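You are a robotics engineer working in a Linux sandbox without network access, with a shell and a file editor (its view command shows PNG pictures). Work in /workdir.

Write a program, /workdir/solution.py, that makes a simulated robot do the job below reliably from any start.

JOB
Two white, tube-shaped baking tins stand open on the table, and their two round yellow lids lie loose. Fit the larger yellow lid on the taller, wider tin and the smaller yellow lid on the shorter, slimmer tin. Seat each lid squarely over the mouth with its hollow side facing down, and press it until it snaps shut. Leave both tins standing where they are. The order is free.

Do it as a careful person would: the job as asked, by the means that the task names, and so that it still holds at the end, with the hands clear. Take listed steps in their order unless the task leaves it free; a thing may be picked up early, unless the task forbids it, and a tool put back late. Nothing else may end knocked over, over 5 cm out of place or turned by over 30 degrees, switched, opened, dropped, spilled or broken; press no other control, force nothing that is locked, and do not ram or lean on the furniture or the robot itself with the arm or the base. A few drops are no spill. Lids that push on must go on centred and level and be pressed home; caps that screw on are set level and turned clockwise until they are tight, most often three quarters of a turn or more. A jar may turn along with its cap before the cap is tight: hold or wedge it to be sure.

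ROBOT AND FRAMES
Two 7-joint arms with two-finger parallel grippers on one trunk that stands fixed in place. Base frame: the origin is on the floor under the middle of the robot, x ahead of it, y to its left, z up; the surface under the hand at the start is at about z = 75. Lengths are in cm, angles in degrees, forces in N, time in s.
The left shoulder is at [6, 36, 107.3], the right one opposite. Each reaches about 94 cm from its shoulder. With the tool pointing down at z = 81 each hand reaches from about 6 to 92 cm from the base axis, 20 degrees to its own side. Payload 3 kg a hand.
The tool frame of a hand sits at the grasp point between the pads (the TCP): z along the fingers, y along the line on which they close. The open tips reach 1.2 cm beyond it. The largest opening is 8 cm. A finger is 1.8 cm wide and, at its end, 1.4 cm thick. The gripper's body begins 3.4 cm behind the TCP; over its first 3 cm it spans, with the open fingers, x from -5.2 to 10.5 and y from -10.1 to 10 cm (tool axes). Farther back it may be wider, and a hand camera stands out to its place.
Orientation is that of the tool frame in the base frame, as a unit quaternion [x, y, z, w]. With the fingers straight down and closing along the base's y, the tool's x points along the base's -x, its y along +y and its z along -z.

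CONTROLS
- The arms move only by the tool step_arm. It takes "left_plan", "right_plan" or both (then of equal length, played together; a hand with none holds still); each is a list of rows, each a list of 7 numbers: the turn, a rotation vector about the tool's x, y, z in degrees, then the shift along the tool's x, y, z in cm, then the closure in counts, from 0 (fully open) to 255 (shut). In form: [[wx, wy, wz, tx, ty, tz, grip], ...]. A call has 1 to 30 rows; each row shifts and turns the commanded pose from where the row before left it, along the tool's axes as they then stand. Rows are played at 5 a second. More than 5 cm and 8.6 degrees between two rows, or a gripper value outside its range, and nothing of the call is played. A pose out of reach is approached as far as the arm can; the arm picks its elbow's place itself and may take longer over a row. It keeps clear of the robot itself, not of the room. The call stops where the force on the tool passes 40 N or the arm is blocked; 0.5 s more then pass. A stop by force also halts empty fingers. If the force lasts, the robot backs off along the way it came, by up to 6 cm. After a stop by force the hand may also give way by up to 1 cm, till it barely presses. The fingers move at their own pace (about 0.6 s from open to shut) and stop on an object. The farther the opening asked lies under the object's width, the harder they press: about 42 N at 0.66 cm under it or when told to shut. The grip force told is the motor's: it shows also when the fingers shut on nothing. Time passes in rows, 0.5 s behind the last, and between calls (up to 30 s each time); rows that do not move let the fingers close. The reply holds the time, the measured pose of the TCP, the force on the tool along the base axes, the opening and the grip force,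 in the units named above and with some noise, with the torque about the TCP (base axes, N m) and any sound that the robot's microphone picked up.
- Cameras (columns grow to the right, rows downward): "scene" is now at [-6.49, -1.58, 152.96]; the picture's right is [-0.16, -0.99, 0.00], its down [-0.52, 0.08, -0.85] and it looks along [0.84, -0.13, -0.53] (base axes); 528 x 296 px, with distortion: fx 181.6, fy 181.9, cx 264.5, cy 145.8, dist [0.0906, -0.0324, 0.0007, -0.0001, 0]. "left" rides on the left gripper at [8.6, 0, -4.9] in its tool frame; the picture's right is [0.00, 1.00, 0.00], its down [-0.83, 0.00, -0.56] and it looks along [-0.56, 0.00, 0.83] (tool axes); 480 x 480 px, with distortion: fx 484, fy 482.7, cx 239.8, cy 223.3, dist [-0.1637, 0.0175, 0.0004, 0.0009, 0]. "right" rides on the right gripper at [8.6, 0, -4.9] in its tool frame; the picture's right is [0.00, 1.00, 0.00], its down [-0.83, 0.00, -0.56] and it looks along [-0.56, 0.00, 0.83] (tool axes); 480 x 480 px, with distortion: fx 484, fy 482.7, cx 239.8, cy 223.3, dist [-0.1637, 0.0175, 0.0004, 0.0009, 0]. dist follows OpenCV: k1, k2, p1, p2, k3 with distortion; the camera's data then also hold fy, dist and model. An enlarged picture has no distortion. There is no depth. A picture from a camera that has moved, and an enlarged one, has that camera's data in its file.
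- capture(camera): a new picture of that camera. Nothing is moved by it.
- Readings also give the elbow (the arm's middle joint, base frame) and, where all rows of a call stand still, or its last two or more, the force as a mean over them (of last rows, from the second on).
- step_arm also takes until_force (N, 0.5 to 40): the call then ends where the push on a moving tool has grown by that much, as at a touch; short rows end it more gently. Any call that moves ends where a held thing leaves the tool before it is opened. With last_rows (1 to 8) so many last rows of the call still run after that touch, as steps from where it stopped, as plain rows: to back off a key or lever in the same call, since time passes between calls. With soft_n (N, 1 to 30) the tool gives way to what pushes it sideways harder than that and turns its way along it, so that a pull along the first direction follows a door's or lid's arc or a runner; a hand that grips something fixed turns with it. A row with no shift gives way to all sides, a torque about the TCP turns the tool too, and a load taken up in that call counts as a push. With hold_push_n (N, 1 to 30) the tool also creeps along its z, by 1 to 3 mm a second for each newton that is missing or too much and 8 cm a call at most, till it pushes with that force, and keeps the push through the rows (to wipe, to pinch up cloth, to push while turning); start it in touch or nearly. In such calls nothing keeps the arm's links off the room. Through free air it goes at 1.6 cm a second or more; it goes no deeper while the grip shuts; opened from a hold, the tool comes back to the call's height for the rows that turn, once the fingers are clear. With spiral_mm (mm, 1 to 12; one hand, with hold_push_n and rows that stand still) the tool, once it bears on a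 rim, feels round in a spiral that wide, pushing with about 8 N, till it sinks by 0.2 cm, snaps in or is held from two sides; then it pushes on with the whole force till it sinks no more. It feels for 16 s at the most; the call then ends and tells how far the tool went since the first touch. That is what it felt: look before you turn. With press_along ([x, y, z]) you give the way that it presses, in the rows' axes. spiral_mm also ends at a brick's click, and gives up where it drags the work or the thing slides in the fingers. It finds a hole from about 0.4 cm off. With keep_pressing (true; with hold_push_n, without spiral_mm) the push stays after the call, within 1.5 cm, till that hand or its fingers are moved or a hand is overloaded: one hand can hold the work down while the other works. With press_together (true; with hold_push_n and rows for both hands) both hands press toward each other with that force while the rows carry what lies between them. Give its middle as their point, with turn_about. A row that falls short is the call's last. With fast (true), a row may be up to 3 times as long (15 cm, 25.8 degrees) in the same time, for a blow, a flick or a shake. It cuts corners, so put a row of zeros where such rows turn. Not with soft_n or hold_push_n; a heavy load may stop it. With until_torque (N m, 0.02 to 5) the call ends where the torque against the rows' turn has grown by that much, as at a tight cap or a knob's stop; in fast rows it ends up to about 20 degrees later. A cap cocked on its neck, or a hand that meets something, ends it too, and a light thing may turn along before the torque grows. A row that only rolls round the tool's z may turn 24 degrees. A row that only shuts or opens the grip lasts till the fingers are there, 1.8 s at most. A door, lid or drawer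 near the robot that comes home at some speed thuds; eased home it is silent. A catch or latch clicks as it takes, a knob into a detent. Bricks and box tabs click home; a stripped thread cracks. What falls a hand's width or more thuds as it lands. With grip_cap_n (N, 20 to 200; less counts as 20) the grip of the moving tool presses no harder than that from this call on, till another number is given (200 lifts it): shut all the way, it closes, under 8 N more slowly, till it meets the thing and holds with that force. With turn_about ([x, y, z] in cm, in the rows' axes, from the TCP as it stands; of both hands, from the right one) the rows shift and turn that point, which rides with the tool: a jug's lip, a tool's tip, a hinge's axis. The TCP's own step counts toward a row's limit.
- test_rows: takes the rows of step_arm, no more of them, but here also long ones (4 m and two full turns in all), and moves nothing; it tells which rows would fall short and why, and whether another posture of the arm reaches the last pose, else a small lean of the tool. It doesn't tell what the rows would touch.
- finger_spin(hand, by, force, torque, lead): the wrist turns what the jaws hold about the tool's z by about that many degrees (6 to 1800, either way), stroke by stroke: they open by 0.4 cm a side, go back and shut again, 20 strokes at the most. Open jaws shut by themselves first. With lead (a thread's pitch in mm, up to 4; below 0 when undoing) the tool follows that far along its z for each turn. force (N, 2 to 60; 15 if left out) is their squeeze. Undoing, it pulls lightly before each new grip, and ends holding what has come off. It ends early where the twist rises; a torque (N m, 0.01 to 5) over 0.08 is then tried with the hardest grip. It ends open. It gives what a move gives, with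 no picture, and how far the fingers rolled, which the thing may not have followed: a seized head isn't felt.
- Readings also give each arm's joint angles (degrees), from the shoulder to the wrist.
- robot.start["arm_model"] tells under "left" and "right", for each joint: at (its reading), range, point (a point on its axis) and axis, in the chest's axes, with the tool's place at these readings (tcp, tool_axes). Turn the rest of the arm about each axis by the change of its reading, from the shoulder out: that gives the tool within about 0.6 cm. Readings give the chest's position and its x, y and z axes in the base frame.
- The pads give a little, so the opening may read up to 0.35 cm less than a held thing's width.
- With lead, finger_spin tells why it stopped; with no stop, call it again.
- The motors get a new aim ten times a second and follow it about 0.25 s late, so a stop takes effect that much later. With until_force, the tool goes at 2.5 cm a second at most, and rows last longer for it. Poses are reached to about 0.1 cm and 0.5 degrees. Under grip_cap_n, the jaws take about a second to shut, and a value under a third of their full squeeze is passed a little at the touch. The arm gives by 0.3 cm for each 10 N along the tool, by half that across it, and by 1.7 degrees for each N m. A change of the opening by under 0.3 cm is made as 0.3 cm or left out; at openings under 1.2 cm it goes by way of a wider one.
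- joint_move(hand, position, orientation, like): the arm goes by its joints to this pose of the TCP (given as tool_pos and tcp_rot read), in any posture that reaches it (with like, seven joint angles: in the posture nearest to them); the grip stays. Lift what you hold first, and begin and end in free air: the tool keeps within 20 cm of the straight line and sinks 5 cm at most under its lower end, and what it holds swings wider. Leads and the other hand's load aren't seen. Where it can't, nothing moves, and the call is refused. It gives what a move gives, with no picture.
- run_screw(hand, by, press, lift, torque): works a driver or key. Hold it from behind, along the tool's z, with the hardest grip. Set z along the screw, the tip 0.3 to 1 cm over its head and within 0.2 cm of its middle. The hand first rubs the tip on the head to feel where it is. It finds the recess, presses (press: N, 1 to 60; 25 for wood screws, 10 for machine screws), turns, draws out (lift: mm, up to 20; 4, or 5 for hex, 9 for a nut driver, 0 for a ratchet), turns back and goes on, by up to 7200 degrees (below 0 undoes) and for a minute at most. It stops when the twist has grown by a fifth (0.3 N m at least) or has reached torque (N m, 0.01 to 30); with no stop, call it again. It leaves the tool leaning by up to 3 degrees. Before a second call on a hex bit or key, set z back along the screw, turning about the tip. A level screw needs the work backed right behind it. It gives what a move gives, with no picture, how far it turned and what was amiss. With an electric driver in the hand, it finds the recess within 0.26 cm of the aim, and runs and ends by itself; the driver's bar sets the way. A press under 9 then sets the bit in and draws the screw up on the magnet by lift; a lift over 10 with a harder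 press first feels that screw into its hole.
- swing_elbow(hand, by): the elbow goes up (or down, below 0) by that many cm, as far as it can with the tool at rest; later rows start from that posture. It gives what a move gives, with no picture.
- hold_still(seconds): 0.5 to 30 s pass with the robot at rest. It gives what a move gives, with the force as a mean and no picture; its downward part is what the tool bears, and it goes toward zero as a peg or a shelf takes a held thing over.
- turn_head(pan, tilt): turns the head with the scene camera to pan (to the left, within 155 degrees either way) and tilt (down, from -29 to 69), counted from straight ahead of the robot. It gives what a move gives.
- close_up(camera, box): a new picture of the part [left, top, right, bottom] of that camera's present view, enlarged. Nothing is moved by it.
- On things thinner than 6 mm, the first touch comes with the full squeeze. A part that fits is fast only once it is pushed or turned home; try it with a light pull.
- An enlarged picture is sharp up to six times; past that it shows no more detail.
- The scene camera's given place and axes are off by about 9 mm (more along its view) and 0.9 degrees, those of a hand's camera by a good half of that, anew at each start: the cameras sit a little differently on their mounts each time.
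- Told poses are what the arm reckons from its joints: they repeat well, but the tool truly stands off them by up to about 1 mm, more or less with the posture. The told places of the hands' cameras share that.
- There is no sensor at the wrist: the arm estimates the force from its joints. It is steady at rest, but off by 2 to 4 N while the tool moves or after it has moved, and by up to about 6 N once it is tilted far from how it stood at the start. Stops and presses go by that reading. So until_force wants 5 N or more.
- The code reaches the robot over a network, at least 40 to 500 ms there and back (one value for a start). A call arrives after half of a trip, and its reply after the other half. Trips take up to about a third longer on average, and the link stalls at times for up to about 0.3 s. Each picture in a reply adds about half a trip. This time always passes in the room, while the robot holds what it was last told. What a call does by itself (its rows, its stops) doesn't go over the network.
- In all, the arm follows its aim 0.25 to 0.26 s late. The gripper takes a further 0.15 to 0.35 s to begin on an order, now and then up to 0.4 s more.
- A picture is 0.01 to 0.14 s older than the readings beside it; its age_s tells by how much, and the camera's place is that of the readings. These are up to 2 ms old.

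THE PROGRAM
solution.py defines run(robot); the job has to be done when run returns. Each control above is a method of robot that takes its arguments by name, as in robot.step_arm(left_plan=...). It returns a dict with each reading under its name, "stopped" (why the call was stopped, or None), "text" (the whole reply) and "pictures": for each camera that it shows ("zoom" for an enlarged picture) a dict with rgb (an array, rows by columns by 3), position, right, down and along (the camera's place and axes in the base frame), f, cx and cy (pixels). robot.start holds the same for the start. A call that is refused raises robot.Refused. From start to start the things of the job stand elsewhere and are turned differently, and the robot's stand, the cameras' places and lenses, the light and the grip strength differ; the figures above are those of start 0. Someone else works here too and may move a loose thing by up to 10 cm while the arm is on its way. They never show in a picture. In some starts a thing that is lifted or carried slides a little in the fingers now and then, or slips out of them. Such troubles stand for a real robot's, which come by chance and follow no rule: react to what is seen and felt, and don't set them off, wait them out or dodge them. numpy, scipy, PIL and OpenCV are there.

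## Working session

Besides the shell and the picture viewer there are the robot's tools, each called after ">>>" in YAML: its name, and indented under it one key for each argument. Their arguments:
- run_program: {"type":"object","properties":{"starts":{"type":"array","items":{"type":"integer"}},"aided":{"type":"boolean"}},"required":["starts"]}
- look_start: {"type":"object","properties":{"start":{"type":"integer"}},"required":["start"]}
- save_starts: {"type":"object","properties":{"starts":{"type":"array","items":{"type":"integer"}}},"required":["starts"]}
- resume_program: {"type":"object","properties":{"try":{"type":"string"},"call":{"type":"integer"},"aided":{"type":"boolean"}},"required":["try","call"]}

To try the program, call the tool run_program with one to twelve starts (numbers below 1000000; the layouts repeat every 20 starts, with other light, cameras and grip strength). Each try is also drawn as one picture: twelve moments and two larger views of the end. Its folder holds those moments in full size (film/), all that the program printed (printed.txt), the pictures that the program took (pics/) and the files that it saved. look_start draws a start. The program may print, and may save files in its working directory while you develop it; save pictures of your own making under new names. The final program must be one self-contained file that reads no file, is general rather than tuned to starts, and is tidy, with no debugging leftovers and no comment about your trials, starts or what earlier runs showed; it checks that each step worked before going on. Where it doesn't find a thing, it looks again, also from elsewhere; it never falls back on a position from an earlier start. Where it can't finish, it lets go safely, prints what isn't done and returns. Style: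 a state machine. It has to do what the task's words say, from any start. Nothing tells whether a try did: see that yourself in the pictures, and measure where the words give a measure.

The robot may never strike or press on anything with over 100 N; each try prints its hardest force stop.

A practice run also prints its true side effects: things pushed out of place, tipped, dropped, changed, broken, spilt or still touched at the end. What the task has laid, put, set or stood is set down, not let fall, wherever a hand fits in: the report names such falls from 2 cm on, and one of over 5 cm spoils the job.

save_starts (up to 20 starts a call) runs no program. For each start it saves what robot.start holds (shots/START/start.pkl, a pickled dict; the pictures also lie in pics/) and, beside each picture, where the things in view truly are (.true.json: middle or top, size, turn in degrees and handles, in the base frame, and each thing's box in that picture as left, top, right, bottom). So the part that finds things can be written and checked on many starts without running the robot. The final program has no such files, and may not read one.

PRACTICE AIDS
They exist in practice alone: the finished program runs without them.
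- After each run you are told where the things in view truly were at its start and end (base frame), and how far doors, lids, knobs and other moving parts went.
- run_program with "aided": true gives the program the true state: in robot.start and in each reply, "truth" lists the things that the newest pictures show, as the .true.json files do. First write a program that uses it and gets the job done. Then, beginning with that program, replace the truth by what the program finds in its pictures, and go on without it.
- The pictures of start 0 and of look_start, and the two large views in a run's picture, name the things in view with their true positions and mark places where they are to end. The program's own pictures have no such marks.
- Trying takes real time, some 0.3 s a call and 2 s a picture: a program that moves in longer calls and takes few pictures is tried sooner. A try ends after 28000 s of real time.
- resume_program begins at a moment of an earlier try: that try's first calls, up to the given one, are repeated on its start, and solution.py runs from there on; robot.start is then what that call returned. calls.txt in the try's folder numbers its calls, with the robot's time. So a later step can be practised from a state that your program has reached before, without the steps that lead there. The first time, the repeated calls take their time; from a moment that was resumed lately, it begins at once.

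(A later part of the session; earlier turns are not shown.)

View /tmp/m1.png

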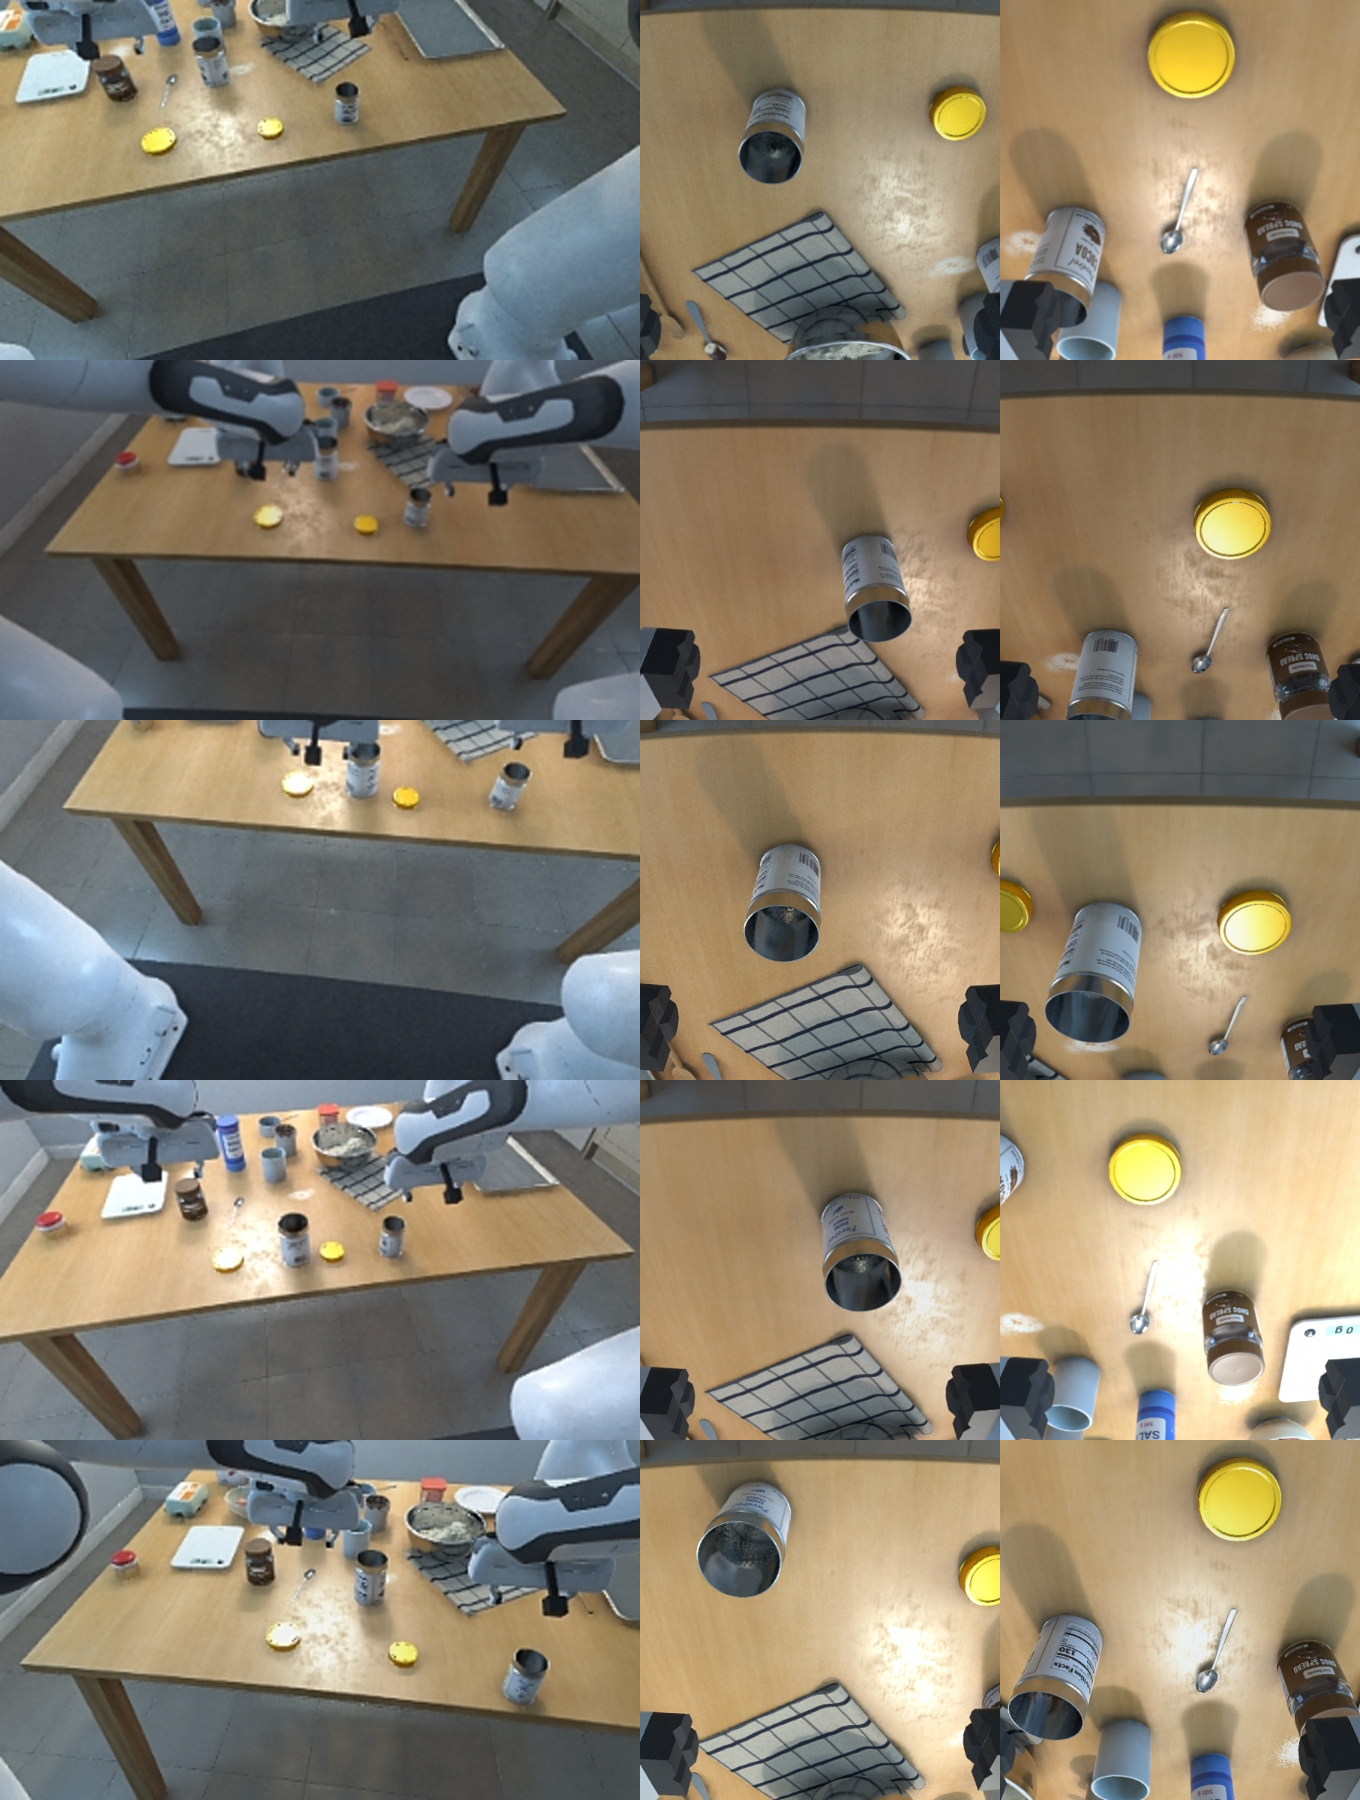

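```bash
mkdir -p /workdir/dev && cd /workdir/dev && cat > lib0.py <<'EOF'
import numpy as np, pickle, cv2, time
from scipy.spatial.transform import Rotation as Rot
EZ=np.array([0,0,1.])
def ori(yaw,tilt,far):
    h=np.array([np.cos(np.radians(yaw)),np.sin(np.radians(yaw)),0]);t=np.radians(tilt)
    z=np.sin(t)*h-np.cos(t)*EZ
    x=np.cos(t)*h+np.sin(t)*EZ
    if not far: x=-x
    return np.column_stack([x,np.cross(z,x),z])
class B:
    def __init__(s,robot):
        s.r=robot;s.last=robot.start;s.grip={'left':0,'right':0};s.n=0;s.log=[]
    def pose(s,h):
        return np.array(s.last[h+'_tool_pos']),Rot.from_quat(s.last[h+'_tcp_rot']).as_matrix()
    def call(s,name,**k):
        r=getattr(s.r,name)(**k)
        if 'left_tool_pos' in r: s.last=r
        return r
    def show(s,h,tag=''):
        L=s.last
        print(tag,'t',L['time'],h,L[h+'_tool_pos'],L[h+'_tcp_rot'],'F',L[h+'_force'],'T',L[h+'_wrist_torque'],'w',L[h+'_width'],'g',L[h+'_grip_force'],'q',L[h+'_joint angles'],'stop',L['stopped'],[l for l in L['text'].split('\n') if not l.startswith(('left_','right_','chest','head','time'))])
    def rows(s,h,p,R,step=4.,turn=8.,grip=None,start=None):
        p0,R0=start or s.pose(h)
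        if R is None: R=R0
        if grip is not None: s.grip[h]=grip
        w=Rot.from_matrix(R0.T@R).as_rotvec();d=np.array(p)-p0
        n=int(max(1,np.ceil(np.linalg.norm(d)/step),np.ceil(np.degrees(np.linalg.norm(w))/turn)))
        out=[];Rk=R0
        for i in range(n):
            out.append([*map(float,np.degrees(w/n)),*map(float,Rk.T@d/n),s.grip[h]])
            Rk=Rk@Rot.from_rotvec(w/n).as_matrix()
        return out
    def play(s,h,rows,**k):
        for i in range(0,len(rows),30):
            r=s.call('step_arm',**{h+'_plan':rows[i:i+30]},**k)
            if r['stopped']: break
        return r
    def go(s,h,p,R=None,step=4.,turn=8.,grip=None,**k):
        return s.play(h,s.rows(h,p,R,step,turn,grip),**k)
    def roll(s,h,deg):
        n=int(np.ceil(abs(deg)/20))
        return s.play(h,[[0,0,deg/n,0,0,0,s.grip[h]]]*n)
    def setgrip(s,h,g,**k):
        s.grip[h]=g
        return s.play(h,[[0,0,0,0,0,0,g]],**k)
    def snap(s,cam,tag,box=None):
        r=s.call('capture',camera=cam) if box is None else s.call('close_up',camera=cam,box=box)
        pic=r['pictures'][cam if box is None else 'zoom']
        cv2.imwrite(f'{tag}.png',pic['rgb'][:,:,::-1])
        s.log.append(dict(tag=tag,cam=cam,pic=pic,state={k:v for k,v in s.last.items() if k not in('pictures',)},truth=r.get('truth')))
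        return r
    def dump(s): pickle.dump(s.log,open('log.pkl','wb'))
def things(r):
    T=r['truth'];out={}
    if isinstance(T,dict):
        L=[]
        for v in T.values():
            if isinstance(v,list): L+=v
            elif isinstance(v,dict): L+=v.get('things',[])
        T=L
    for t in T:
        if 'size' not in t: continue
        if t['name']=='cocoa tin': out['T']=t
        if 'powder tin' in t['name']: out['t']=t
        if t['name']=='lid' and max(t['size'])>8.3: out['L']=t
        if t['name']=='lid' and 6.6<max(t['size'])<7.1: out['l']=t
    return out
EOF
cat > e1.py <<'EOF'
def run(robot):
    b=B(robot)
    print(robot.start['truth'])
    T=things(robot.start);c=np.array(T['L']['centre'])
    h='left'
    t0=time.time()
    r=b.go(h,c+[0,0,14],ori(0,0,False));b.show(h,'above');print(r.keys(),r['pictures'].keys(),time.time()-t0)
    print(r['text'])
    r=b.snap('left','a0');print(r.keys(),r['text'])
    r=b.snap('scene','s0',[190,150,300,220]);print({k:(v if k!='rgb' else v.shape) for k,v in r['pictures']['zoom'].items()},r['text'])
    # low view
    b.go(h,c+[-22,0,12],ori(0,25,False));b.show(h,'low')
    b.snap('left','a1')
    r=b.snap('left','a2',[100,100,380,380]);print({k:(v if k!='rgb' else v.shape) for k,v in r['pictures']['zoom'].items()})
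    b.go(h,c+[0,0,12],ori(0,0,False));b.show(h,'back')
    # chord grasp, lid centre towards camera
    b.go(h,c+[2.9,0,4],ori(0,0,False));b.show(h,'pre')
    b.go(h,[c[0]+2.9,c[1],76.4],ori(0,0,False),step=1);b.show(h,'down')
    b.snap('left','a3')
    b.setgrip(h,255,grip_cap_n=20);b.show(h,'grip')
    b.snap('left','a4')
    b.go(h,[c[0]+2.9,c[1],78],None,step=1);b.show(h,'up')
    for i in range(3):
        r=b.snap('left',f'a5_{i}');print(things(r).get('L'))
        b.call('hold_still',seconds=10);b.show(h,'hold')
    b.dump()
EOF
cat lib0.py e1.py > ../solution.py
```

```text
(no output)
```

>>> run_program:
  starts: [0]
  aided: true

```text
start 0: the program ran to its end; ended at 50 s after 19 calls; force stops 0; side effects: none; picture: runs/002_start0/film.png
truly, at the start (base frame, cm): cocoa tin middle [78.7, -5.6, 81.3], turned 48.0 degrees; empty baking powder tin middle [68.4, -22.2, 80.0], turned -119.0 degrees; lid middle [65.0, 16.0, 75.9], turned -90.0 degrees; lid middle [63.0, -12.0, 75.9], turned -90.0 degrees; lid middle [87.0, 27.0, 85.3], turned -80.0 degrees; choc spread jar middle [87.0, 27.0, 80.5], turned -80.0 degrees; teaspoon middle [85.0, 15.0, 75.7], turned -15.0 degrees
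truly, at the end (base frame, cm): cocoa tin middle [78.7, -5.6, 81.3], turned 48.0 degrees; empty baking powder tin middle [68.4, -22.2, 80.0], turned -119.0 degrees; lid middle [62.7, 15.9, 75.9], turned -90.0 degrees; teaspoon middle [85.0, 15.0, 75.7], turned -15.0 degrees; choc spread jar middle [87.0, 27.0, 80.5], turned -80.0 degrees; lid middle [63.0, -12.0, 75.9], turned -90.0 degrees; mug middle [103.9, 1.3, 79.8], turned -20.0 degrees; kitchen scale middle [99.0, 46.0, 75.9], turned -86.0 degrees; salt drum middle [111.5, 15.5, 84.0], turned -65.0 degrees
.1 q [32.9, 0.5, -12.1, 154.8, -83.8, 8.6, 102.8] stop None ["left joints allow a turn about the tool's z of: [310.0, -10.0]"]
{'position': array([33.21, 15.98, 88.62]), 'right': array([-5.0e-04,  1.0e+00, -2.5e-03]), 'down': array([0.5082, 0.0024, 0.8612]), 'along': array([ 8.612e-01, -8.000e-04, -5.082e-01]), 'f': 802.9, 'cx': 239.9, 'cy': 210.5, 'age_s': 0.025, 'rgb': (480, 480, 3)}
back t 7.8 left [64.97, 15.93, 87.87] [-0.001, 1.0, 0.0, 0.0] F [-0.9, -0.2, -0.6] T [-0.04, -0.02, 0.19] w 7.99 g 0.0 q [11.5, 27.3, 7.6, 111.0, -5.2, 42.0, 22.3] stop None ["left joints allow a turn about the tool's z of: [260.0, -130.0]"]
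pre t 9.2 left [67.87, 16.0, 79.92] [0.003, 1.0, 0.001, 0.0] F [-0.8, 1.0, 0.1] T [-0.18, -0.03, 0.15] w 7.99 g 0.1 q [12.1, 39.9, 6.2, 103.3, -6.7, 37.2, 21.8] stop None ["left joints allow a turn about the tool's z of: [260.0, -130.0]"]
down t 10.7 left [67.83, 15.94, 76.41] [-0.001, 1.0, 0.0, 0.001] F [-0.9, -1.6, 0.8] T [-0.1, 0.03, 0.24] w 7.99 g 0.2 q [12.6, 44.1, 5.5, 102.0, -7.0, 34.2, 22.5] stop None ["left joints allow a turn about the tool's z of: [260.0, -130.0]"]
grip t 15.9 left [67.84, 15.96, 76.43] [-0.002, 1.0, 0.0, 0.001] F [-0.6, -1.8, 1.1] T [-0.07, 0.08, 0.24] w 0.0 g 16.2 q [12.6, 44.1, 5.5, 102.0, -7.0, 34.2, 22.5] stop None ["left joints allow a turn about the tool's z of: [260.0, -130.0]"]
up t 17.3 left [67.9, 16.02, 78.05] [-0.002, 1.0, 0.0, 0.001] F [-0.7, -0.1, -0.8] T [-0.05, 0.04, 0.01] w 0.0 g 15.8 q [12.4, 42.2, 5.7, 102.6, -6.7, 35.5, 22.3] stop None ["left joints allow a turn about the tool's z of: [260.0, -130.0]"]
{'name': 'lid', 'centre': [62.7, 15.9, 75.9], 'size': [8.6, 8.6, 1.8], 'yaw': -90.0, 'tilt': 0, 'foot_top_z': [75.0, 76.8]}
hold t 28.2 left [67.9, 16.02, 78.04] [-0.002, 1.0, 0.0, 0.001] F [-0.8, -0.1, -0.8] T [-0.05, 0.04, 0.0] w 0.0 g 15.8 q [12.4, 42.2, 5.7, 102.6, -6.7, 35.5, 22.3] stop None []
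{'name': 'lid', 'centre': [62.7, 15.9, 75.9], 'size': [8.6, 8.6, 1.8], 'yaw': -90.0, 'tilt': 0, 'foot_top_z': [75.0, 76.8]}
hold t 39.0 left [67.9, 16.02, 78.04] [-0.002, 1.0, 0.0, 0.001] F [-0.8, -0.2, -0.7] T [-0.03, 0.04, 0.0] w 0.0 g 15.6 q [12.4, 42.2, 5.7, 102.6, -6.7, 35.5, 22.3] stop None []
{'name': 'lid', 'centre': [62.7, 15.9, 75.9], 'size': [8.6, 8.6, 1.8], 'yaw': -90.0, 'tilt': 0, 'foot_top_z': [75.0, 76.8]}
hold t 49.9 left [67.9, 16.02, 78.04] [-0.002, 1.0, 0.0, 0.001] F [-0.7, -0.2, -0.6] T [-0.05, 0.05, 0.01] w 0.0 g 16.0 q [12.4, 42.2, 5.7, 102.6, -6.7, 35.5, 22.3] stop None []
```

```bash
cd /workdir/runs/002_start0; ls . pics film; cat printed.txt | cut -c1-600 | head -60; cat calls.txt | cut -c1-200
```

```text
.:
a0.png
a1.png
a2.png
a3.png
a4.png
a5_0.png
a5_1.png
a5_2.png
calls.txt
film
film.png
log.pkl
pics
printed.txt
s0.png
solution.py

film:
00_0s.png
01_5s.png
02_5s.png
03_11s.png
04_16s.png
05_16s.png
06_28s.png
07_28s.png
08_39s.png
09_50s.png
10_50s.png
11_50s.png

pics:
000_left.json
000_left.png
000_right.json
000_right.png
000_scene.json
000_scene.png
002_left.json
002_left.png
003_zoom.json
003_zoom.png
005_left.json
005_left.png
006_zoom.json
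006_zoom.png
012_left.json
012_left.png
015_left.json
015_left.png
017_left.json
017_left.png
020_left.json
020_left.png
023_left.json
023_left.png
[{'name': 'cocoa tin', 'centre': [78.7, -5.6, 81.3], 'size': [7.8, 7.8, 12.6], 'yaw': 48.0, 'tilt': 0, 'foot_top_z': [75.0, 87.6]}, {'name': 'empty baking powder tin', 'centre': [68.4, -22.2, 80.0], 'size': [6.0, 6.0, 10.0], 'yaw': -119.0, 'tilt': 0, 'foot_top_z': [75.0, 85.0]}, {'name': 'lid', 'centre': [65.0, 16.0, 75.9], 'size': [8.6, 8.6, 1.8], 'yaw': -90.0, 'tilt': 0, 'foot_top_z': [75.0, 76.8]}, {'name': 'lid', 'centre': [63.0, -12.0, 75.9], 'size': [6.8, 6.8, 1.8], 'yaw': -90.0, 'tilt': 0, 'foot_top_z': [75.0, 76.8]}, {'name': 'lid', 'centre': [87.0, 27.0, 85.3], 'size': [7.4, 7.3, 2.0]
above t 1.6 left [65.02, 16.05, 89.88] [0.0, 1.0, 0.0, -0.002] F [0.2, -1.0, -0.3] T [-0.14, 0.12, 0.16] w 7.99 g 0.2 q [14.3, 25.3, 4.6, 110.6, -2.8, 44.4, 20.5] stop None ["left joints allow a turn about the tool's z of: [260.0, -130.0]"]
dict_keys(['stopped', 'text', 'time', 'left_tool_pos', 'left_tcp_rot', 'left_force', 'left_wrist_torque', 'left_width', 'left_grip_force', 'left_joint angles', 'left_elbow', 'right_tool_pos', 'right_tcp_rot', 'right_force', 'right_wrist_torque', 'right_width', 'right_grip_force', 'right_joint angles', 'right_elbow', "left joints allow a turn about the tool's z of", 'chest position', 'chest axes', 'head pan, tilt', 'truth', 'pictures']) dict_keys([]) 1.48710298538208
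time: 1.6
left_tool_pos: [65.02, 16.05, 89.88]
left_tcp_rot: [0.0, 1.0, 0.0, -0.002]
left_force: [0.2, -1.0, -0.3]
left_wrist_torque: [-0.14, 0.12, 0.16]
left_width: 7.99
left_grip_force: 0.2
left_joint angles: [14.3, 25.3, 4.6, 110.6, -2.8, 44.4, 20.5]
left_elbow: [26.1, 30.18, 132.41]
right_tool_pos: [57.6, -32.85, 102.92]
right_tcp_rot: [0.0, 1.0, -0.001, 0.001]
right_force: [0.1, 0.3, 0.2]
right_wrist_torque: [-0.1, -0.02, -0.22]
right_width: 7.99
right_grip_force: 0.1
right_joint angles: [2.3, -2.6, 1.2, 128.2, -0.1, 54.3, 3.6]
right_elbow: [12.78, -35.62, 139.2]
left joints allow a turn about the tool's z of: [260.0, -130.0]
chest position: [-0.03, 0.0, 107.3]
chest axes: [[1.0, 0.0, 0.0002], [0.0, 1.0, 0.0001], [-0.0002, -0.0001, 1.0]]
head pan, tilt: [-9.1, 32.1]
dict_keys(['stopped', 'text', 'taken', 'truth', 'pictures']) taken
{'position': array([ -6.49,  -1.58, 152.96]), 'right': array([-0.1578, -0.9875,  0.    ]), 'down': array([-0.5246,  0.0838, -0.8472]), 'along': array([ 0.8366, -0.1337, -0.5312]), 'f': 781.7, 'cx': 345.9, 'cy': -18.0, 'age_s': 0.042, 'rgb': (296, 528, 3)} 4.30 times; it has an f, cx and cy of its own
low t 4.7 left [43.05, 15.98, 87.85] [-0.001, 0.976, -0.001, 0.218] F [-0.4, 0.3, -0.3] T [-0.21, 0.19, 0.17] w 7.99 g 0.1 q [32.9, 0.5, -12.1, 154.8, -83.8, 8.6, 102.8] stop None ["left joints allow a turn about the tool's z of: [310.0, -10.0]"]
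{'position': array([33.21, 15.98, 88.62]), 'right': array([-5.0e-04,  1.0e+00, -2.5e-03]), 'down': array([0.5082, 0.0024, 0.8612]), 'along': array([ 8.612e-01, -8.000e-04, -5.082e-01]), 'f': 802.9, 'cx': 239.9, 'cy': 210.5, 'age_s': 0.025, 'rgb': (480, 480, 3)}
back t 7.8 left [64.97, 15.93, 87.87] [-0.001, 1.0, 0.0, 0.0] F [-0.9, -0.2, -0.6] T [-0.04, -0.02, 0.19] w 7.99 g 0.0 q [11.5, 27.3, 7.6, 111.0, -5.2, 42.0, 22.3] stop None ["left joints allow a turn about the tool's z of: [260.0, -130.0]"]
pre t 9.2 left [67.87, 16.0, 79.92] [0.003, 1.0, 0.001, 0.0] F [-0.8, 1.0, 0.1] T [-0.18, -0.03, 0.15] w 7.99 g 0.1 q [12.1, 39.9, 6.2, 103.3, -6.7, 37.2, 21.8] stop None ["left joints allow a turn about the tool's z of: [260.0, -130.0]"]
down t 10.7 left [67.83, 15.94, 76.41] [-0.001, 1.0, 0.0, 0.001] F [-0.9, -1.6, 0.8] T [-0.1, 0.03, 0.24] w 7.99 g 0.2 q [12.6, 44.1, 5.5, 102.0, -7.0, 34.2, 22.5] stop None ["left joints allow a turn about the tool's z of: [260.0, -130.0]"]
grip t 15.9 left [67.84, 15.96, 76.43] [-0.002, 1.0, 0.0, 0.001] F [-0.6, -1.8, 1.1] T [-0.07, 0.08, 0.24] w 0.0 g 16.2 q [12.6, 44.1, 5.5, 102.0, -7.0, 34.2, 22.5] stop None ["left joints allow a turn about the tool's z of: [260.0, -130.0]"]
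up t 17.3 left [67.9, 16.02, 78.05] [-0.002, 1.0, 0.0, 0.001] F [-0.7, -0.1, -0.8] T [-0.05, 0.04, 0.01] w 0.0 g 15.8 q [12.4, 42.2, 5.7, 102.6, -6.7, 35.5, 22.3] stop None ["left joints allow a turn about the tool's z of: [260.0, -130.0]"]
{'name': 'lid', 'centre': [62.7, 15.9, 75.9], 'size': [8.6, 8.6, 1.8], 'yaw': -90.0, 'tilt': 0, 'foot_top_z': [75.0, 76.8]}
hold t 28.2 left [67.9, 16.02, 78.04] [-0.002, 1.0, 0.0, 0.001] F [-0.8, -0.1, -0.8] T [-0.05, 0.04, 0.0] w 0.0 g 15.8 q [12.4, 42.2, 5.7, 102.6, -6.7, 35.5, 22.3] stop None []
{'name': 'lid', 'centre': [62.7, 15.9, 75.9], 'size': [8.6, 8.6, 1.8], 'yaw': -90.0, 'tilt': 0, 'foot_top_z': [75.0, 76.8]}
hold t 39.0 left [67.9, 16.02, 78.04] [-0.002, 1.0, 0.0, 0.001] F [-0.8, -0.2, -0.7] T [-0.03, 0.04, 0.0] w 0.0 g 15.6 q [12.4, 42.2, 5.7, 102.6, -6.7, 35.5, 22.3] stop None []
{'name': 'lid', 'centre': [62.7, 15.9, 75.9], 'size': [8.6, 8.6, 1.8], 'yaw': -90.0, 'tilt': 0, 'foot_top_z': [75.0, 76.8]}
hold t 49.9 left [67.9, 16.02, 78.04] [-0.002, 1.0, 0.0, 0.001] F [-0.7, -0.2, -0.6] T [-0.05, 0.05, 0.01] w 0.0 g 16.0 q [12.4, 42.2, 5.7, 102.6, -6.7, 35.5, 22.3] stop None []
1 1.6 s step_arm
2 1.7 s capture
3 2.0 s close_up
4 4.7 s step_arm
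5 4.9 s capture
6 5.1 s close_up
7 7.8 s step_arm
8 9.2 s step_arm
9 10.7 s step_arm
10 10.8 s capture
11 15.9 s step_arm
12 16.0 s capture
13 17.3 s step_arm
14 17.4 s capture
15 28.2 s hold_still
16 28.3 s capture
17 39.0 s hold_still
18 39.2 s capture
19 49.9 s hold_still
```

View /workdir/runs/002_start0/film.png

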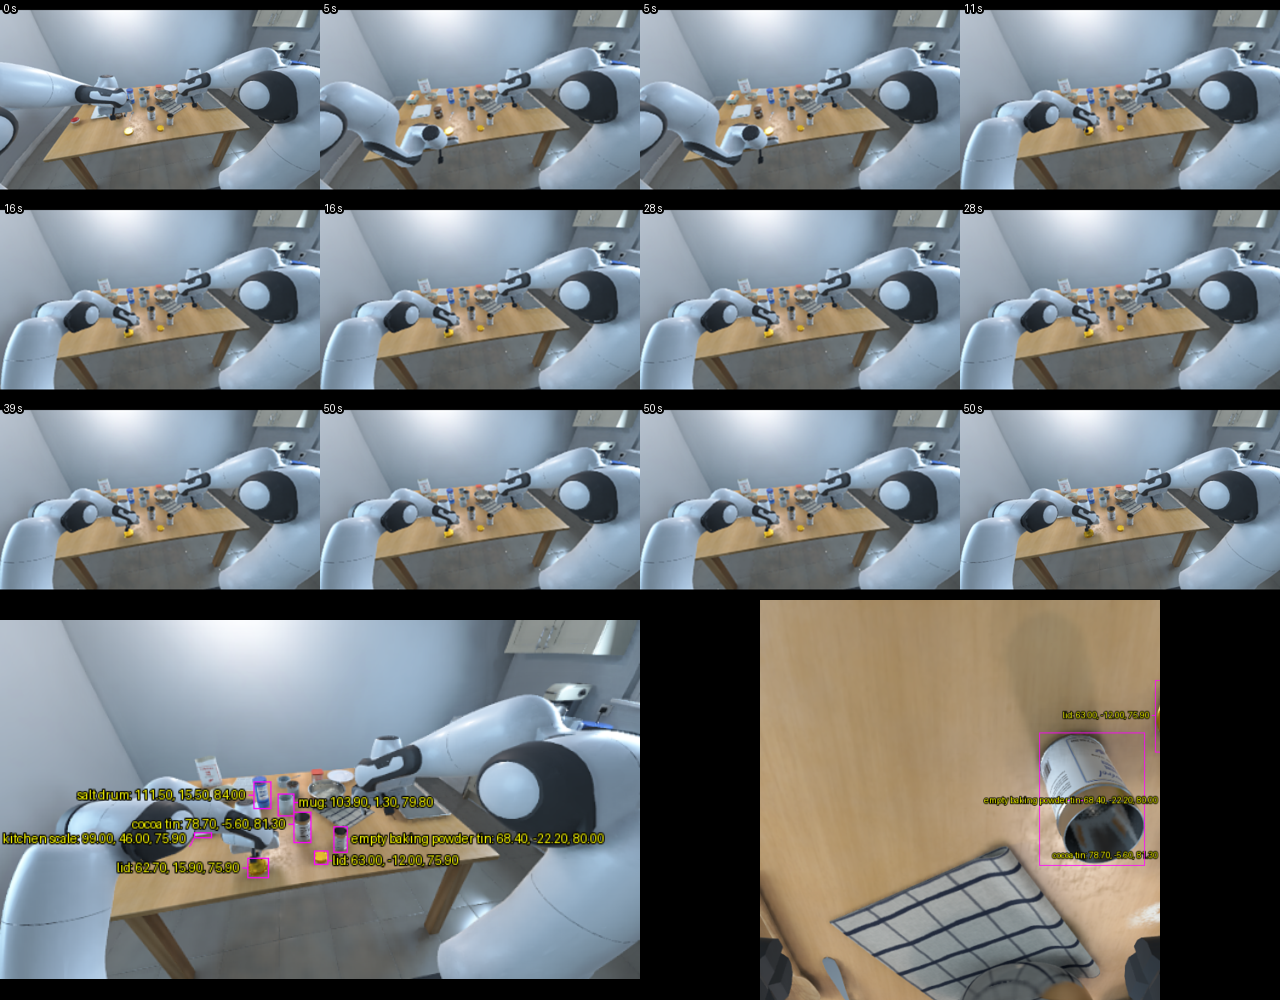

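```bash
cd /workdir/dev; cat > mont.py <<'EOF'
import sys,cv2,numpy as np
# mont.py out cols size files...
out,cols,sz=sys.argv[1],int(sys.argv[2]),int(sys.argv[3]);fs=sys.argv[4:]
ims=[]
for f in fs:
    a=cv2.imread(f)
    if a is None: a=np.zeros((sz,sz,3),np.uint8)
    k=sz/max(a.shape[:2]);a=cv2.resize(a,None,fx=k,fy=k,interpolation=cv2.INTER_AREA if k<1 else cv2.INTER_CUBIC)
    c=np.zeros((sz,sz,3),np.uint8);c[:a.shape[0],:a.shape[1]]=a[:sz,:sz]
    t='/'.join(f.split('/')[-2:])[-34:]
    cv2.putText(c,t,(3,14),0,.45,(0,0,0),3);cv2.putText(c,t,(3,14),0,.45,(255,255,255),1);ims.append(c)
while len(ims)%cols: ims.append(np.zeros_like(ims[0]))
cv2.imwrite(out,np.vstack([np.hstack(ims[i:i+cols]) for i in range(0,len(ims),cols)]))
EOF
cd ../runs/002_start0; python3 ../../dev/mont.py /tmp/m.png 3 480 a0.png a1.png a2.png a3.png a4.png s0.png
```

```text
(no output)
```

View /tmp/m.png

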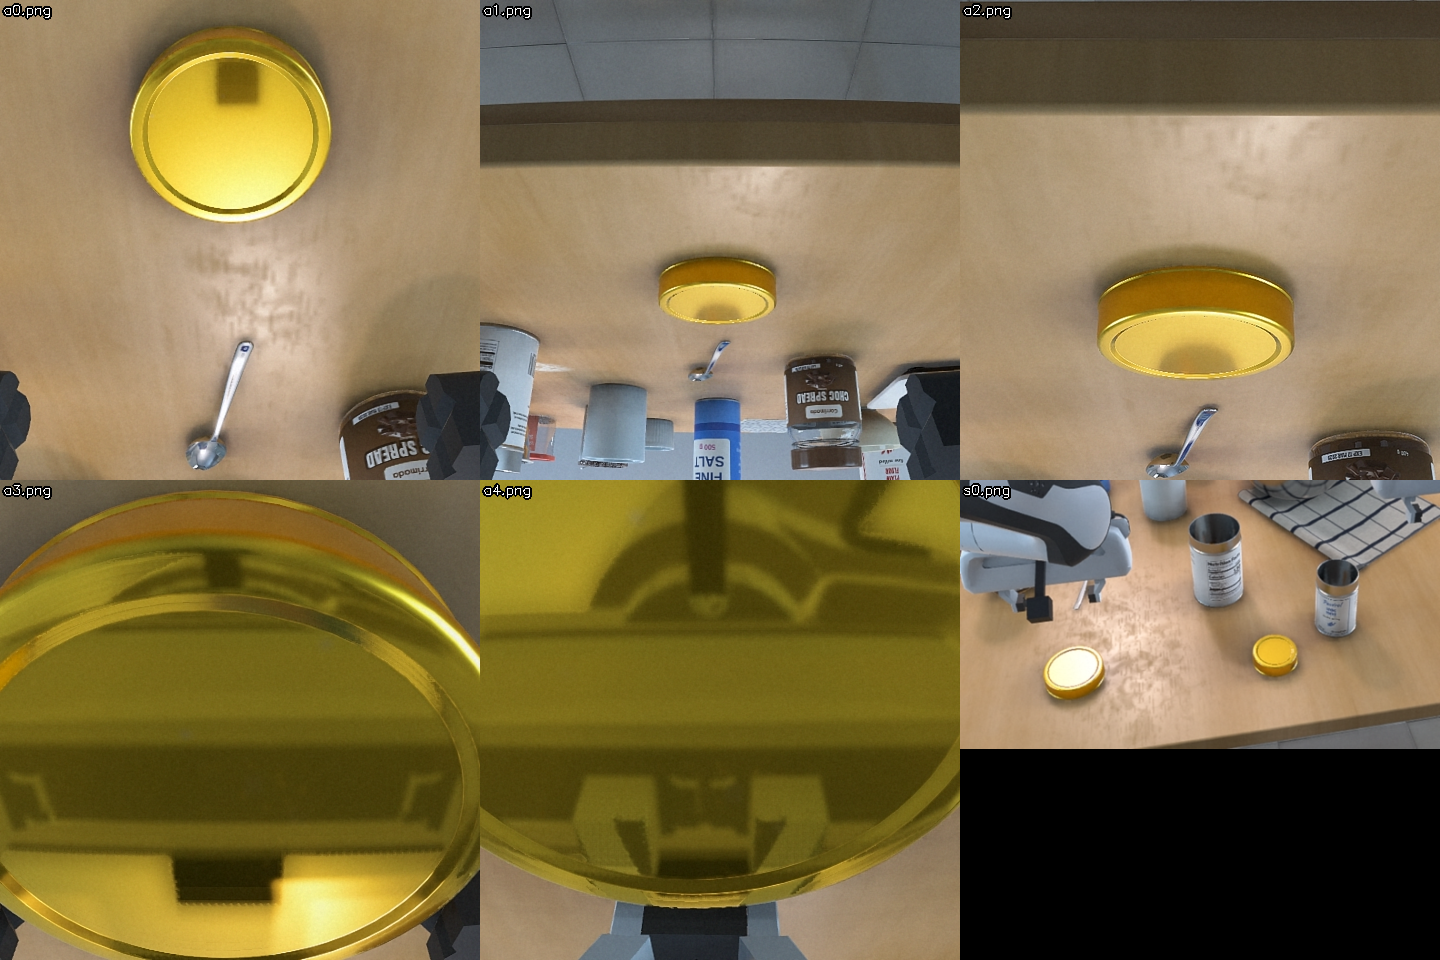

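```bash
cd /workdir/dev && cat > e2.py <<'EOF'
def run(robot):
    b=B(robot)
    T=things(robot.start);c=np.array(T['L']['centre'])
    h='left'
    k=0
    for yaw,tilt,g,cap in [(0,0,255,20),(187,0,255,200),(4,0,14,200),(180+11,0,25,200)]:
        k+=1
        # lid centre lies in direction d from the fingers
        d=np.array([np.cos(np.radians(yaw)),np.sin(np.radians(yaw)),0])
        R=ori(yaw if abs(yaw)<90 else yaw-180,0,False)
        b.go(h,c-3.2*d+[0,0,5],R,grip=0)
        p=c-3.2*d;p[2]=76.4
        b.go(h,p,R,step=1)
        p=c-2.1*d;p[2]=76.4
        b.go(h,p,R,step=.2);b.show(h,'pushed')
        r=b.snap('scene',f's{k}',[180,160,260,220]);L=things(r)['L'];print(L['centre'],'offset',(np.array(L['centre'])-b.pose(h)[0]))
        b.setgrip(h,g,grip_cap_n=cap);b.show(h,'grip')
        r=b.snap('left',f'a{k}');L=things(r)['L'];print(L['centre'],'offset',(np.array(L['centre'])-b.pose(h)[0]))
        b.go(h,p+[0,0,1],R,step=1);b.show(h,'up')
        b.call('hold_still',seconds=5);b.show(h,'hold')
        r=b.snap('scene',f't{k}',[180,160,260,220]);L=things(r)['L'];print(L['centre'],L['tilt'],'offset',(np.array(L['centre'])-b.pose(h)[0]))
        b.go(h,p,R,step=1)
        b.setgrip(h,0)
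        b.go(h,p-d+[0,0,5],R,step=1)
        r=b.snap('left',f'b{k}');c=np.array(things(r)['L']['centre'])
    b.dump()
EOF
cat lib0.py e2.py > ../solution.py
```

```text
(no output)
```

>>> run_program:
  starts: [0]
  aided: true

```text
start 0: the program ran to its end; ended at 72 s after 52 calls; force stops 0; side effects: none; picture: runs/003_start0/film.png
truly, at the start (base frame, cm): cocoa tin middle [78.7, -5.6, 81.3], turned 48.0 degrees; empty baking powder tin middle [68.4, -22.2, 80.0], turned -119.0 degrees; lid middle [65.0, 16.0, 75.9], turned -90.0 degrees; lid middle [63.0, -12.0, 75.9], turned -90.0 degrees; lid middle [87.0, 27.0, 85.3], turned -80.0 degrees; choc spread jar middle [87.0, 27.0, 80.5], turned -80.0 degrees; teaspoon middle [85.0, 15.0, 75.7], turned -15.0 degrees
truly, at the end (base frame, cm): cocoa tin middle [78.7, -5.6, 81.3], turned 48.0 degrees; empty baking powder tin middle [68.4, -22.2, 80.0], turned -119.0 degrees; lid middle [73.9, 17.1, 75.9], turned -80.0 degrees; teaspoon middle [86.6, 14.9, 75.7], turned -19.0 degrees; choc spread jar middle [87.0, 27.0, 80.5], turned -80.0 degrees; kitchen scale tare button middle [90.8, 39.9, 76.9], slid to -0.0 (shut 0.0, open 0.2); mug middle [103.9, 1.3, 79.8], turned -20.0 degrees; lid middle [63.0, -12.0, 75.9], turned -90.0 degrees; salt drum middle [111.5, 15.5, 84.0], turned -65.0 degrees; kitchen scale middle [99.0, 46.0, 75.9], turned -86.0 degrees; salt drum lid middle [111.5, 15.5, 92.8], turned -65.0 degrees
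truly, parts that move: kitchen scale tare button slides from 0 (shut) to 2 (open) mm: -0 at the start, -0 to -0 on the way, -0 at the end
1] [-0.06, 0.998, 0.0, 0.0] F [-1.1, -1.7, -1.2] T [0.21, -0.03, 0.17] w 0.0 g 32.0 q [16.0, 40.8, 2.2, 106.3, -2.7, 33.0, 26.8] stop None []
[71.4, 17.0, 75.9] 0 offset [ 5.1   0.82 -1.51]
pushed t 41.5 left [69.31, 16.84, 76.38] [-0.035, 0.999, 0.0, 0.001] F [-0.7, -0.7, -0.1] T [-0.07, 0.07, 0.17] w 7.99 g 0.0 q [14.5, 45.5, 2.4, 99.1, -3.1, 35.4, 22.8] stop None ["left joints allow a turn about the tool's z of: [260.0, -130.0]"]
[71.6, 16.9, 75.9] offset [ 2.29  0.06 -0.48]
grip t 43.2 left [69.3, 16.83, 76.37] [-0.035, 0.999, 0.0, 0.001] F [-0.8, -0.6, -0.1] T [-0.08, 0.06, 0.17] w 6.6 g 0.0 q [14.6, 45.5, 2.4, 99.1, -3.1, 35.4, 22.8] stop stopped in row 1 (left hand): the held thing left the tool; the commanded pose is now the measured one ["left joints allow a turn about the tool's z of: [260.0, -130.0]", 'stopped in row 1 (left hand): the held thing left the tool; the commanded pose is now the measured one']
[74.2, 17.2, 75.9] offset [ 4.9   0.37 -0.47]
up t 44.4 left [69.29, 16.85, 77.4] [-0.035, 0.999, 0.0, 0.001] F [-0.8, 0.0, 1.5] T [0.0, 0.13, 0.09] w 7.61 g 0.1 q [14.5, 44.2, 2.5, 99.6, -3.0, 36.2, 22.7] stop None ["left joints allow a turn about the tool's z of: [260.0, -130.0]"]
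hold t 50.1 left [69.28, 16.85, 77.37] [-0.035, 0.999, 0.0, 0.001] F [-0.8, 0.0, 1.7] T [-0.01, 0.14, 0.08] w 7.61 g 0.1 q [14.5, 44.3, 2.5, 99.5, -3.0, 36.2, 22.7] stop None []
[74.2, 17.2, 75.9] 0 offset [ 4.92  0.35 -1.47]
pushed t 59.3 left [76.29, 17.51, 76.51] [-0.096, 0.995, 0.0, 0.003] F [-2.0, -1.0, -0.1] T [0.2, -0.03, 0.08] w 7.99 g 0.1 q [14.1, 55.5, 0.8, 79.3, -1.2, 44.8, 26.4] stop None ["left joints allow a turn about the tool's z of: [260.0, -110.0]"]
[74.0, 17.1, 75.9] offset [-2.29 -0.41 -0.61]
grip t 60.8 left [76.28, 17.52, 76.49] [-0.096, 0.995, 0.0, 0.003] F [-2.0, -1.1, 0.1] T [0.2, -0.04, 0.07] w 7.87 g 39.0 q [14.1, 55.5, 0.8, 79.3, -1.2, 44.9, 26.4] stop None ["left joints allow a turn about the tool's z of: [260.0, -110.0]"]
[74.0, 17.1, 75.9] offset [-2.28 -0.42 -0.59]
up t 61.8 left [76.21, 17.67, 77.34] [-0.096, 0.995, 0.002, -0.002] F [-0.6, -0.1, -2.0] T [-0.23, 0.03, 0.13] w 7.87 g 39.4 q [14.0, 54.6, 0.9, 79.5, -1.1, 46.2, 26.3] stop None ["left joints allow a turn about the tool's z of: [260.0, -110.0]"]
hold t 67.5 left [76.22, 17.66, 77.36] [-0.096, 0.995, 0.002, -0.001] F [-0.4, 0.1, -1.9] T [-0.25, 0.04, 0.12] w 7.87 g 39.7 q [14.0, 54.6, 0.9, 79.5, -1.1, 46.1, 26.3] stop None []
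[74.0, 17.2, 76.8] 1 offset [-2.22 -0.46 -0.56]
```

```bash
cd /workdir/runs/003_start0; sed 's/\["left joints.*//' printed.txt | cut -c1-250;  python3 ../../dev/mont.py /tmp/m.png 4 400 s1.png s2.png s3.png s4.png a1.png a2.png a3.png a4.png
```

```text
pushed t 5.3 left [62.94, 16.03, 76.45] [0.0, 1.0, 0.0, 0.0] F [-1.7, -1.7, 0.4] T [-0.04, -0.07, 0.17] w 7.99 g 0.1 q [15.6, 38.3, 3.5, 113.3, -4.5, 28.5, 22.4] stop None 
[65.2, 16.0, 75.9] offset [ 2.26 -0.03 -0.55]
grip t 6.8 left [62.93, 16.02, 76.45] [0.0, 1.0, 0.0, 0.0] F [-1.7, -1.7, 0.6] T [-0.03, -0.07, 0.17] w 7.92 g 19.1 q [15.6, 38.3, 3.5, 113.3, -4.6, 28.5, 22.4] stop None 
[65.2, 16.0, 75.9] offset [ 2.27 -0.02 -0.55]
up t 7.8 left [62.93, 15.93, 77.35] [0.0, 1.0, 0.0, -0.001] F [-0.4, -1.1, 0.0] T [0.07, 0.0, 0.1] w 7.92 g 19.6 q [15.7, 37.1, 3.6, 113.7, -4.5, 29.3, 22.4] stop None 
hold t 13.5 left [62.93, 15.93, 77.34] [0.0, 1.0, 0.0, 0.0] F [-0.5, -1.0, 0.2] T [0.06, 0.0, 0.1] w 7.92 g 19.3 q [15.6, 37.1, 3.6, 113.7, -4.4, 29.3, 22.4] stop None []
[65.2, 15.9, 76.8] 0 offset [ 2.27 -0.03 -0.54]
pushed t 23.5 left [66.32, 16.26, 76.43] [-0.064, 0.998, 0.0, 0.003] F [0.1, 0.6, 1.1] T [-0.06, 0.05, 0.12] w 7.99 g 0.0 q [16.1, 41.9, 2.0, 106.1, -2.7, 31.7, 27.3] stop None 
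[69.7, 16.6, 75.9] offset [ 3.38  0.34 -0.53]
grip t 25.5 left [66.33, 16.27, 76.43] [-0.065, 0.998, 0.0, 0.0] F [-0.7, -0.5, -0.8] T [0.01, -0.02, 0.16] w 0.0 g 32.4 q [16.1, 42.0, 2.0, 105.9, -2.6, 32.1, 27.2] stop None 
[71.4, 17.0, 75.9] offset [ 5.07  0.73 -0.53]
up t 26.5 left [66.3, 16.2, 77.41] [-0.059, 0.998, 0.001, 0.0] F [-1.1, -1.6, -1.5] T [0.19, -0.04, 0.16] w 0.0 g 32.0 q [16.0, 40.8, 2.2, 106.3, -2.7, 33.0, 26.8] stop None 
hold t 32.2 left [66.3, 16.18, 77.41] [-0.06, 0.998, 0.0, 0.0] F [-1.1, -1.7, -1.2] T [0.21, -0.03, 0.17] w 0.0 g 32.0 q [16.0, 40.8, 2.2, 106.3, -2.7, 33.0, 26.8] stop None []
[71.4, 17.0, 75.9] 0 offset [ 5.1   0.82 -1.51]
pushed t 41.5 left [69.31, 16.84, 76.38] [-0.035, 0.999, 0.0, 0.001] F [-0.7, -0.7, -0.1] T [-0.07, 0.07, 0.17] w 7.99 g 0.0 q [14.5, 45.5, 2.4, 99.1, -3.1, 35.4, 22.8] stop None 
[71.6, 16.9, 75.9] offset [ 2.29  0.06 -0.48]
grip t 43.2 left [69.3, 16.83, 76.37] [-0.035, 0.999, 0.0, 0.001] F [-0.8, -0.6, -0.1] T [-0.08, 0.06, 0.17] w 6.6 g 0.0 q [14.6, 45.5, 2.4, 99.1, -3.1, 35.4, 22.8] stop stopped in row 1 (left hand): the held thing left the tool; the commanded pose i
[74.2, 17.2, 75.9] offset [ 4.9   0.37 -0.47]
up t 44.4 left [69.29, 16.85, 77.4] [-0.035, 0.999, 0.0, 0.001] F [-0.8, 0.0, 1.5] T [0.0, 0.13, 0.09] w 7.61 g 0.1 q [14.5, 44.2, 2.5, 99.6, -3.0, 36.2, 22.7] stop None 
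hold t 50.1 left [69.28, 16.85, 77.37] [-0.035, 0.999, 0.0, 0.001] F [-0.8, 0.0, 1.7] T [-0.01, 0.14, 0.08] w 7.61 g 0.1 q [14.5, 44.3, 2.5, 99.5, -3.0, 36.2, 22.7] stop None []
[74.2, 17.2, 75.9] 0 offset [ 4.92  0.35 -1.47]
pushed t 59.3 left [76.29, 17.51, 76.51] [-0.096, 0.995, 0.0, 0.003] F [-2.0, -1.0, -0.1] T [0.2, -0.03, 0.08] w 7.99 g 0.1 q [14.1, 55.5, 0.8, 79.3, -1.2, 44.8, 26.4] stop None 
[74.0, 17.1, 75.9] offset [-2.29 -0.41 -0.61]
grip t 60.8 left [76.28, 17.52, 76.49] [-0.096, 0.995, 0.0, 0.003] F [-2.0, -1.1, 0.1] T [0.2, -0.04, 0.07] w 7.87 g 39.0 q [14.1, 55.5, 0.8, 79.3, -1.2, 44.9, 26.4] stop None 
[74.0, 17.1, 75.9] offset [-2.28 -0.42 -0.59]
up t 61.8 left [76.21, 17.67, 77.34] [-0.096, 0.995, 0.002, -0.002] F [-0.6, -0.1, -2.0] T [-0.23, 0.03, 0.13] w 7.87 g 39.4 q [14.0, 54.6, 0.9, 79.5, -1.1, 46.2, 26.3] stop None 
hold t 67.5 left [76.22, 17.66, 77.36] [-0.096, 0.995, 0.002, -0.001] F [-0.4, 0.1, -1.9] T [-0.25, 0.04, 0.12] w 7.87 g 39.7 q [14.0, 54.6, 0.9, 79.5, -1.1, 46.1, 26.3] stop None []
[74.0, 17.2, 76.8] 1 offset [-2.22 -0.46 -0.56]
```

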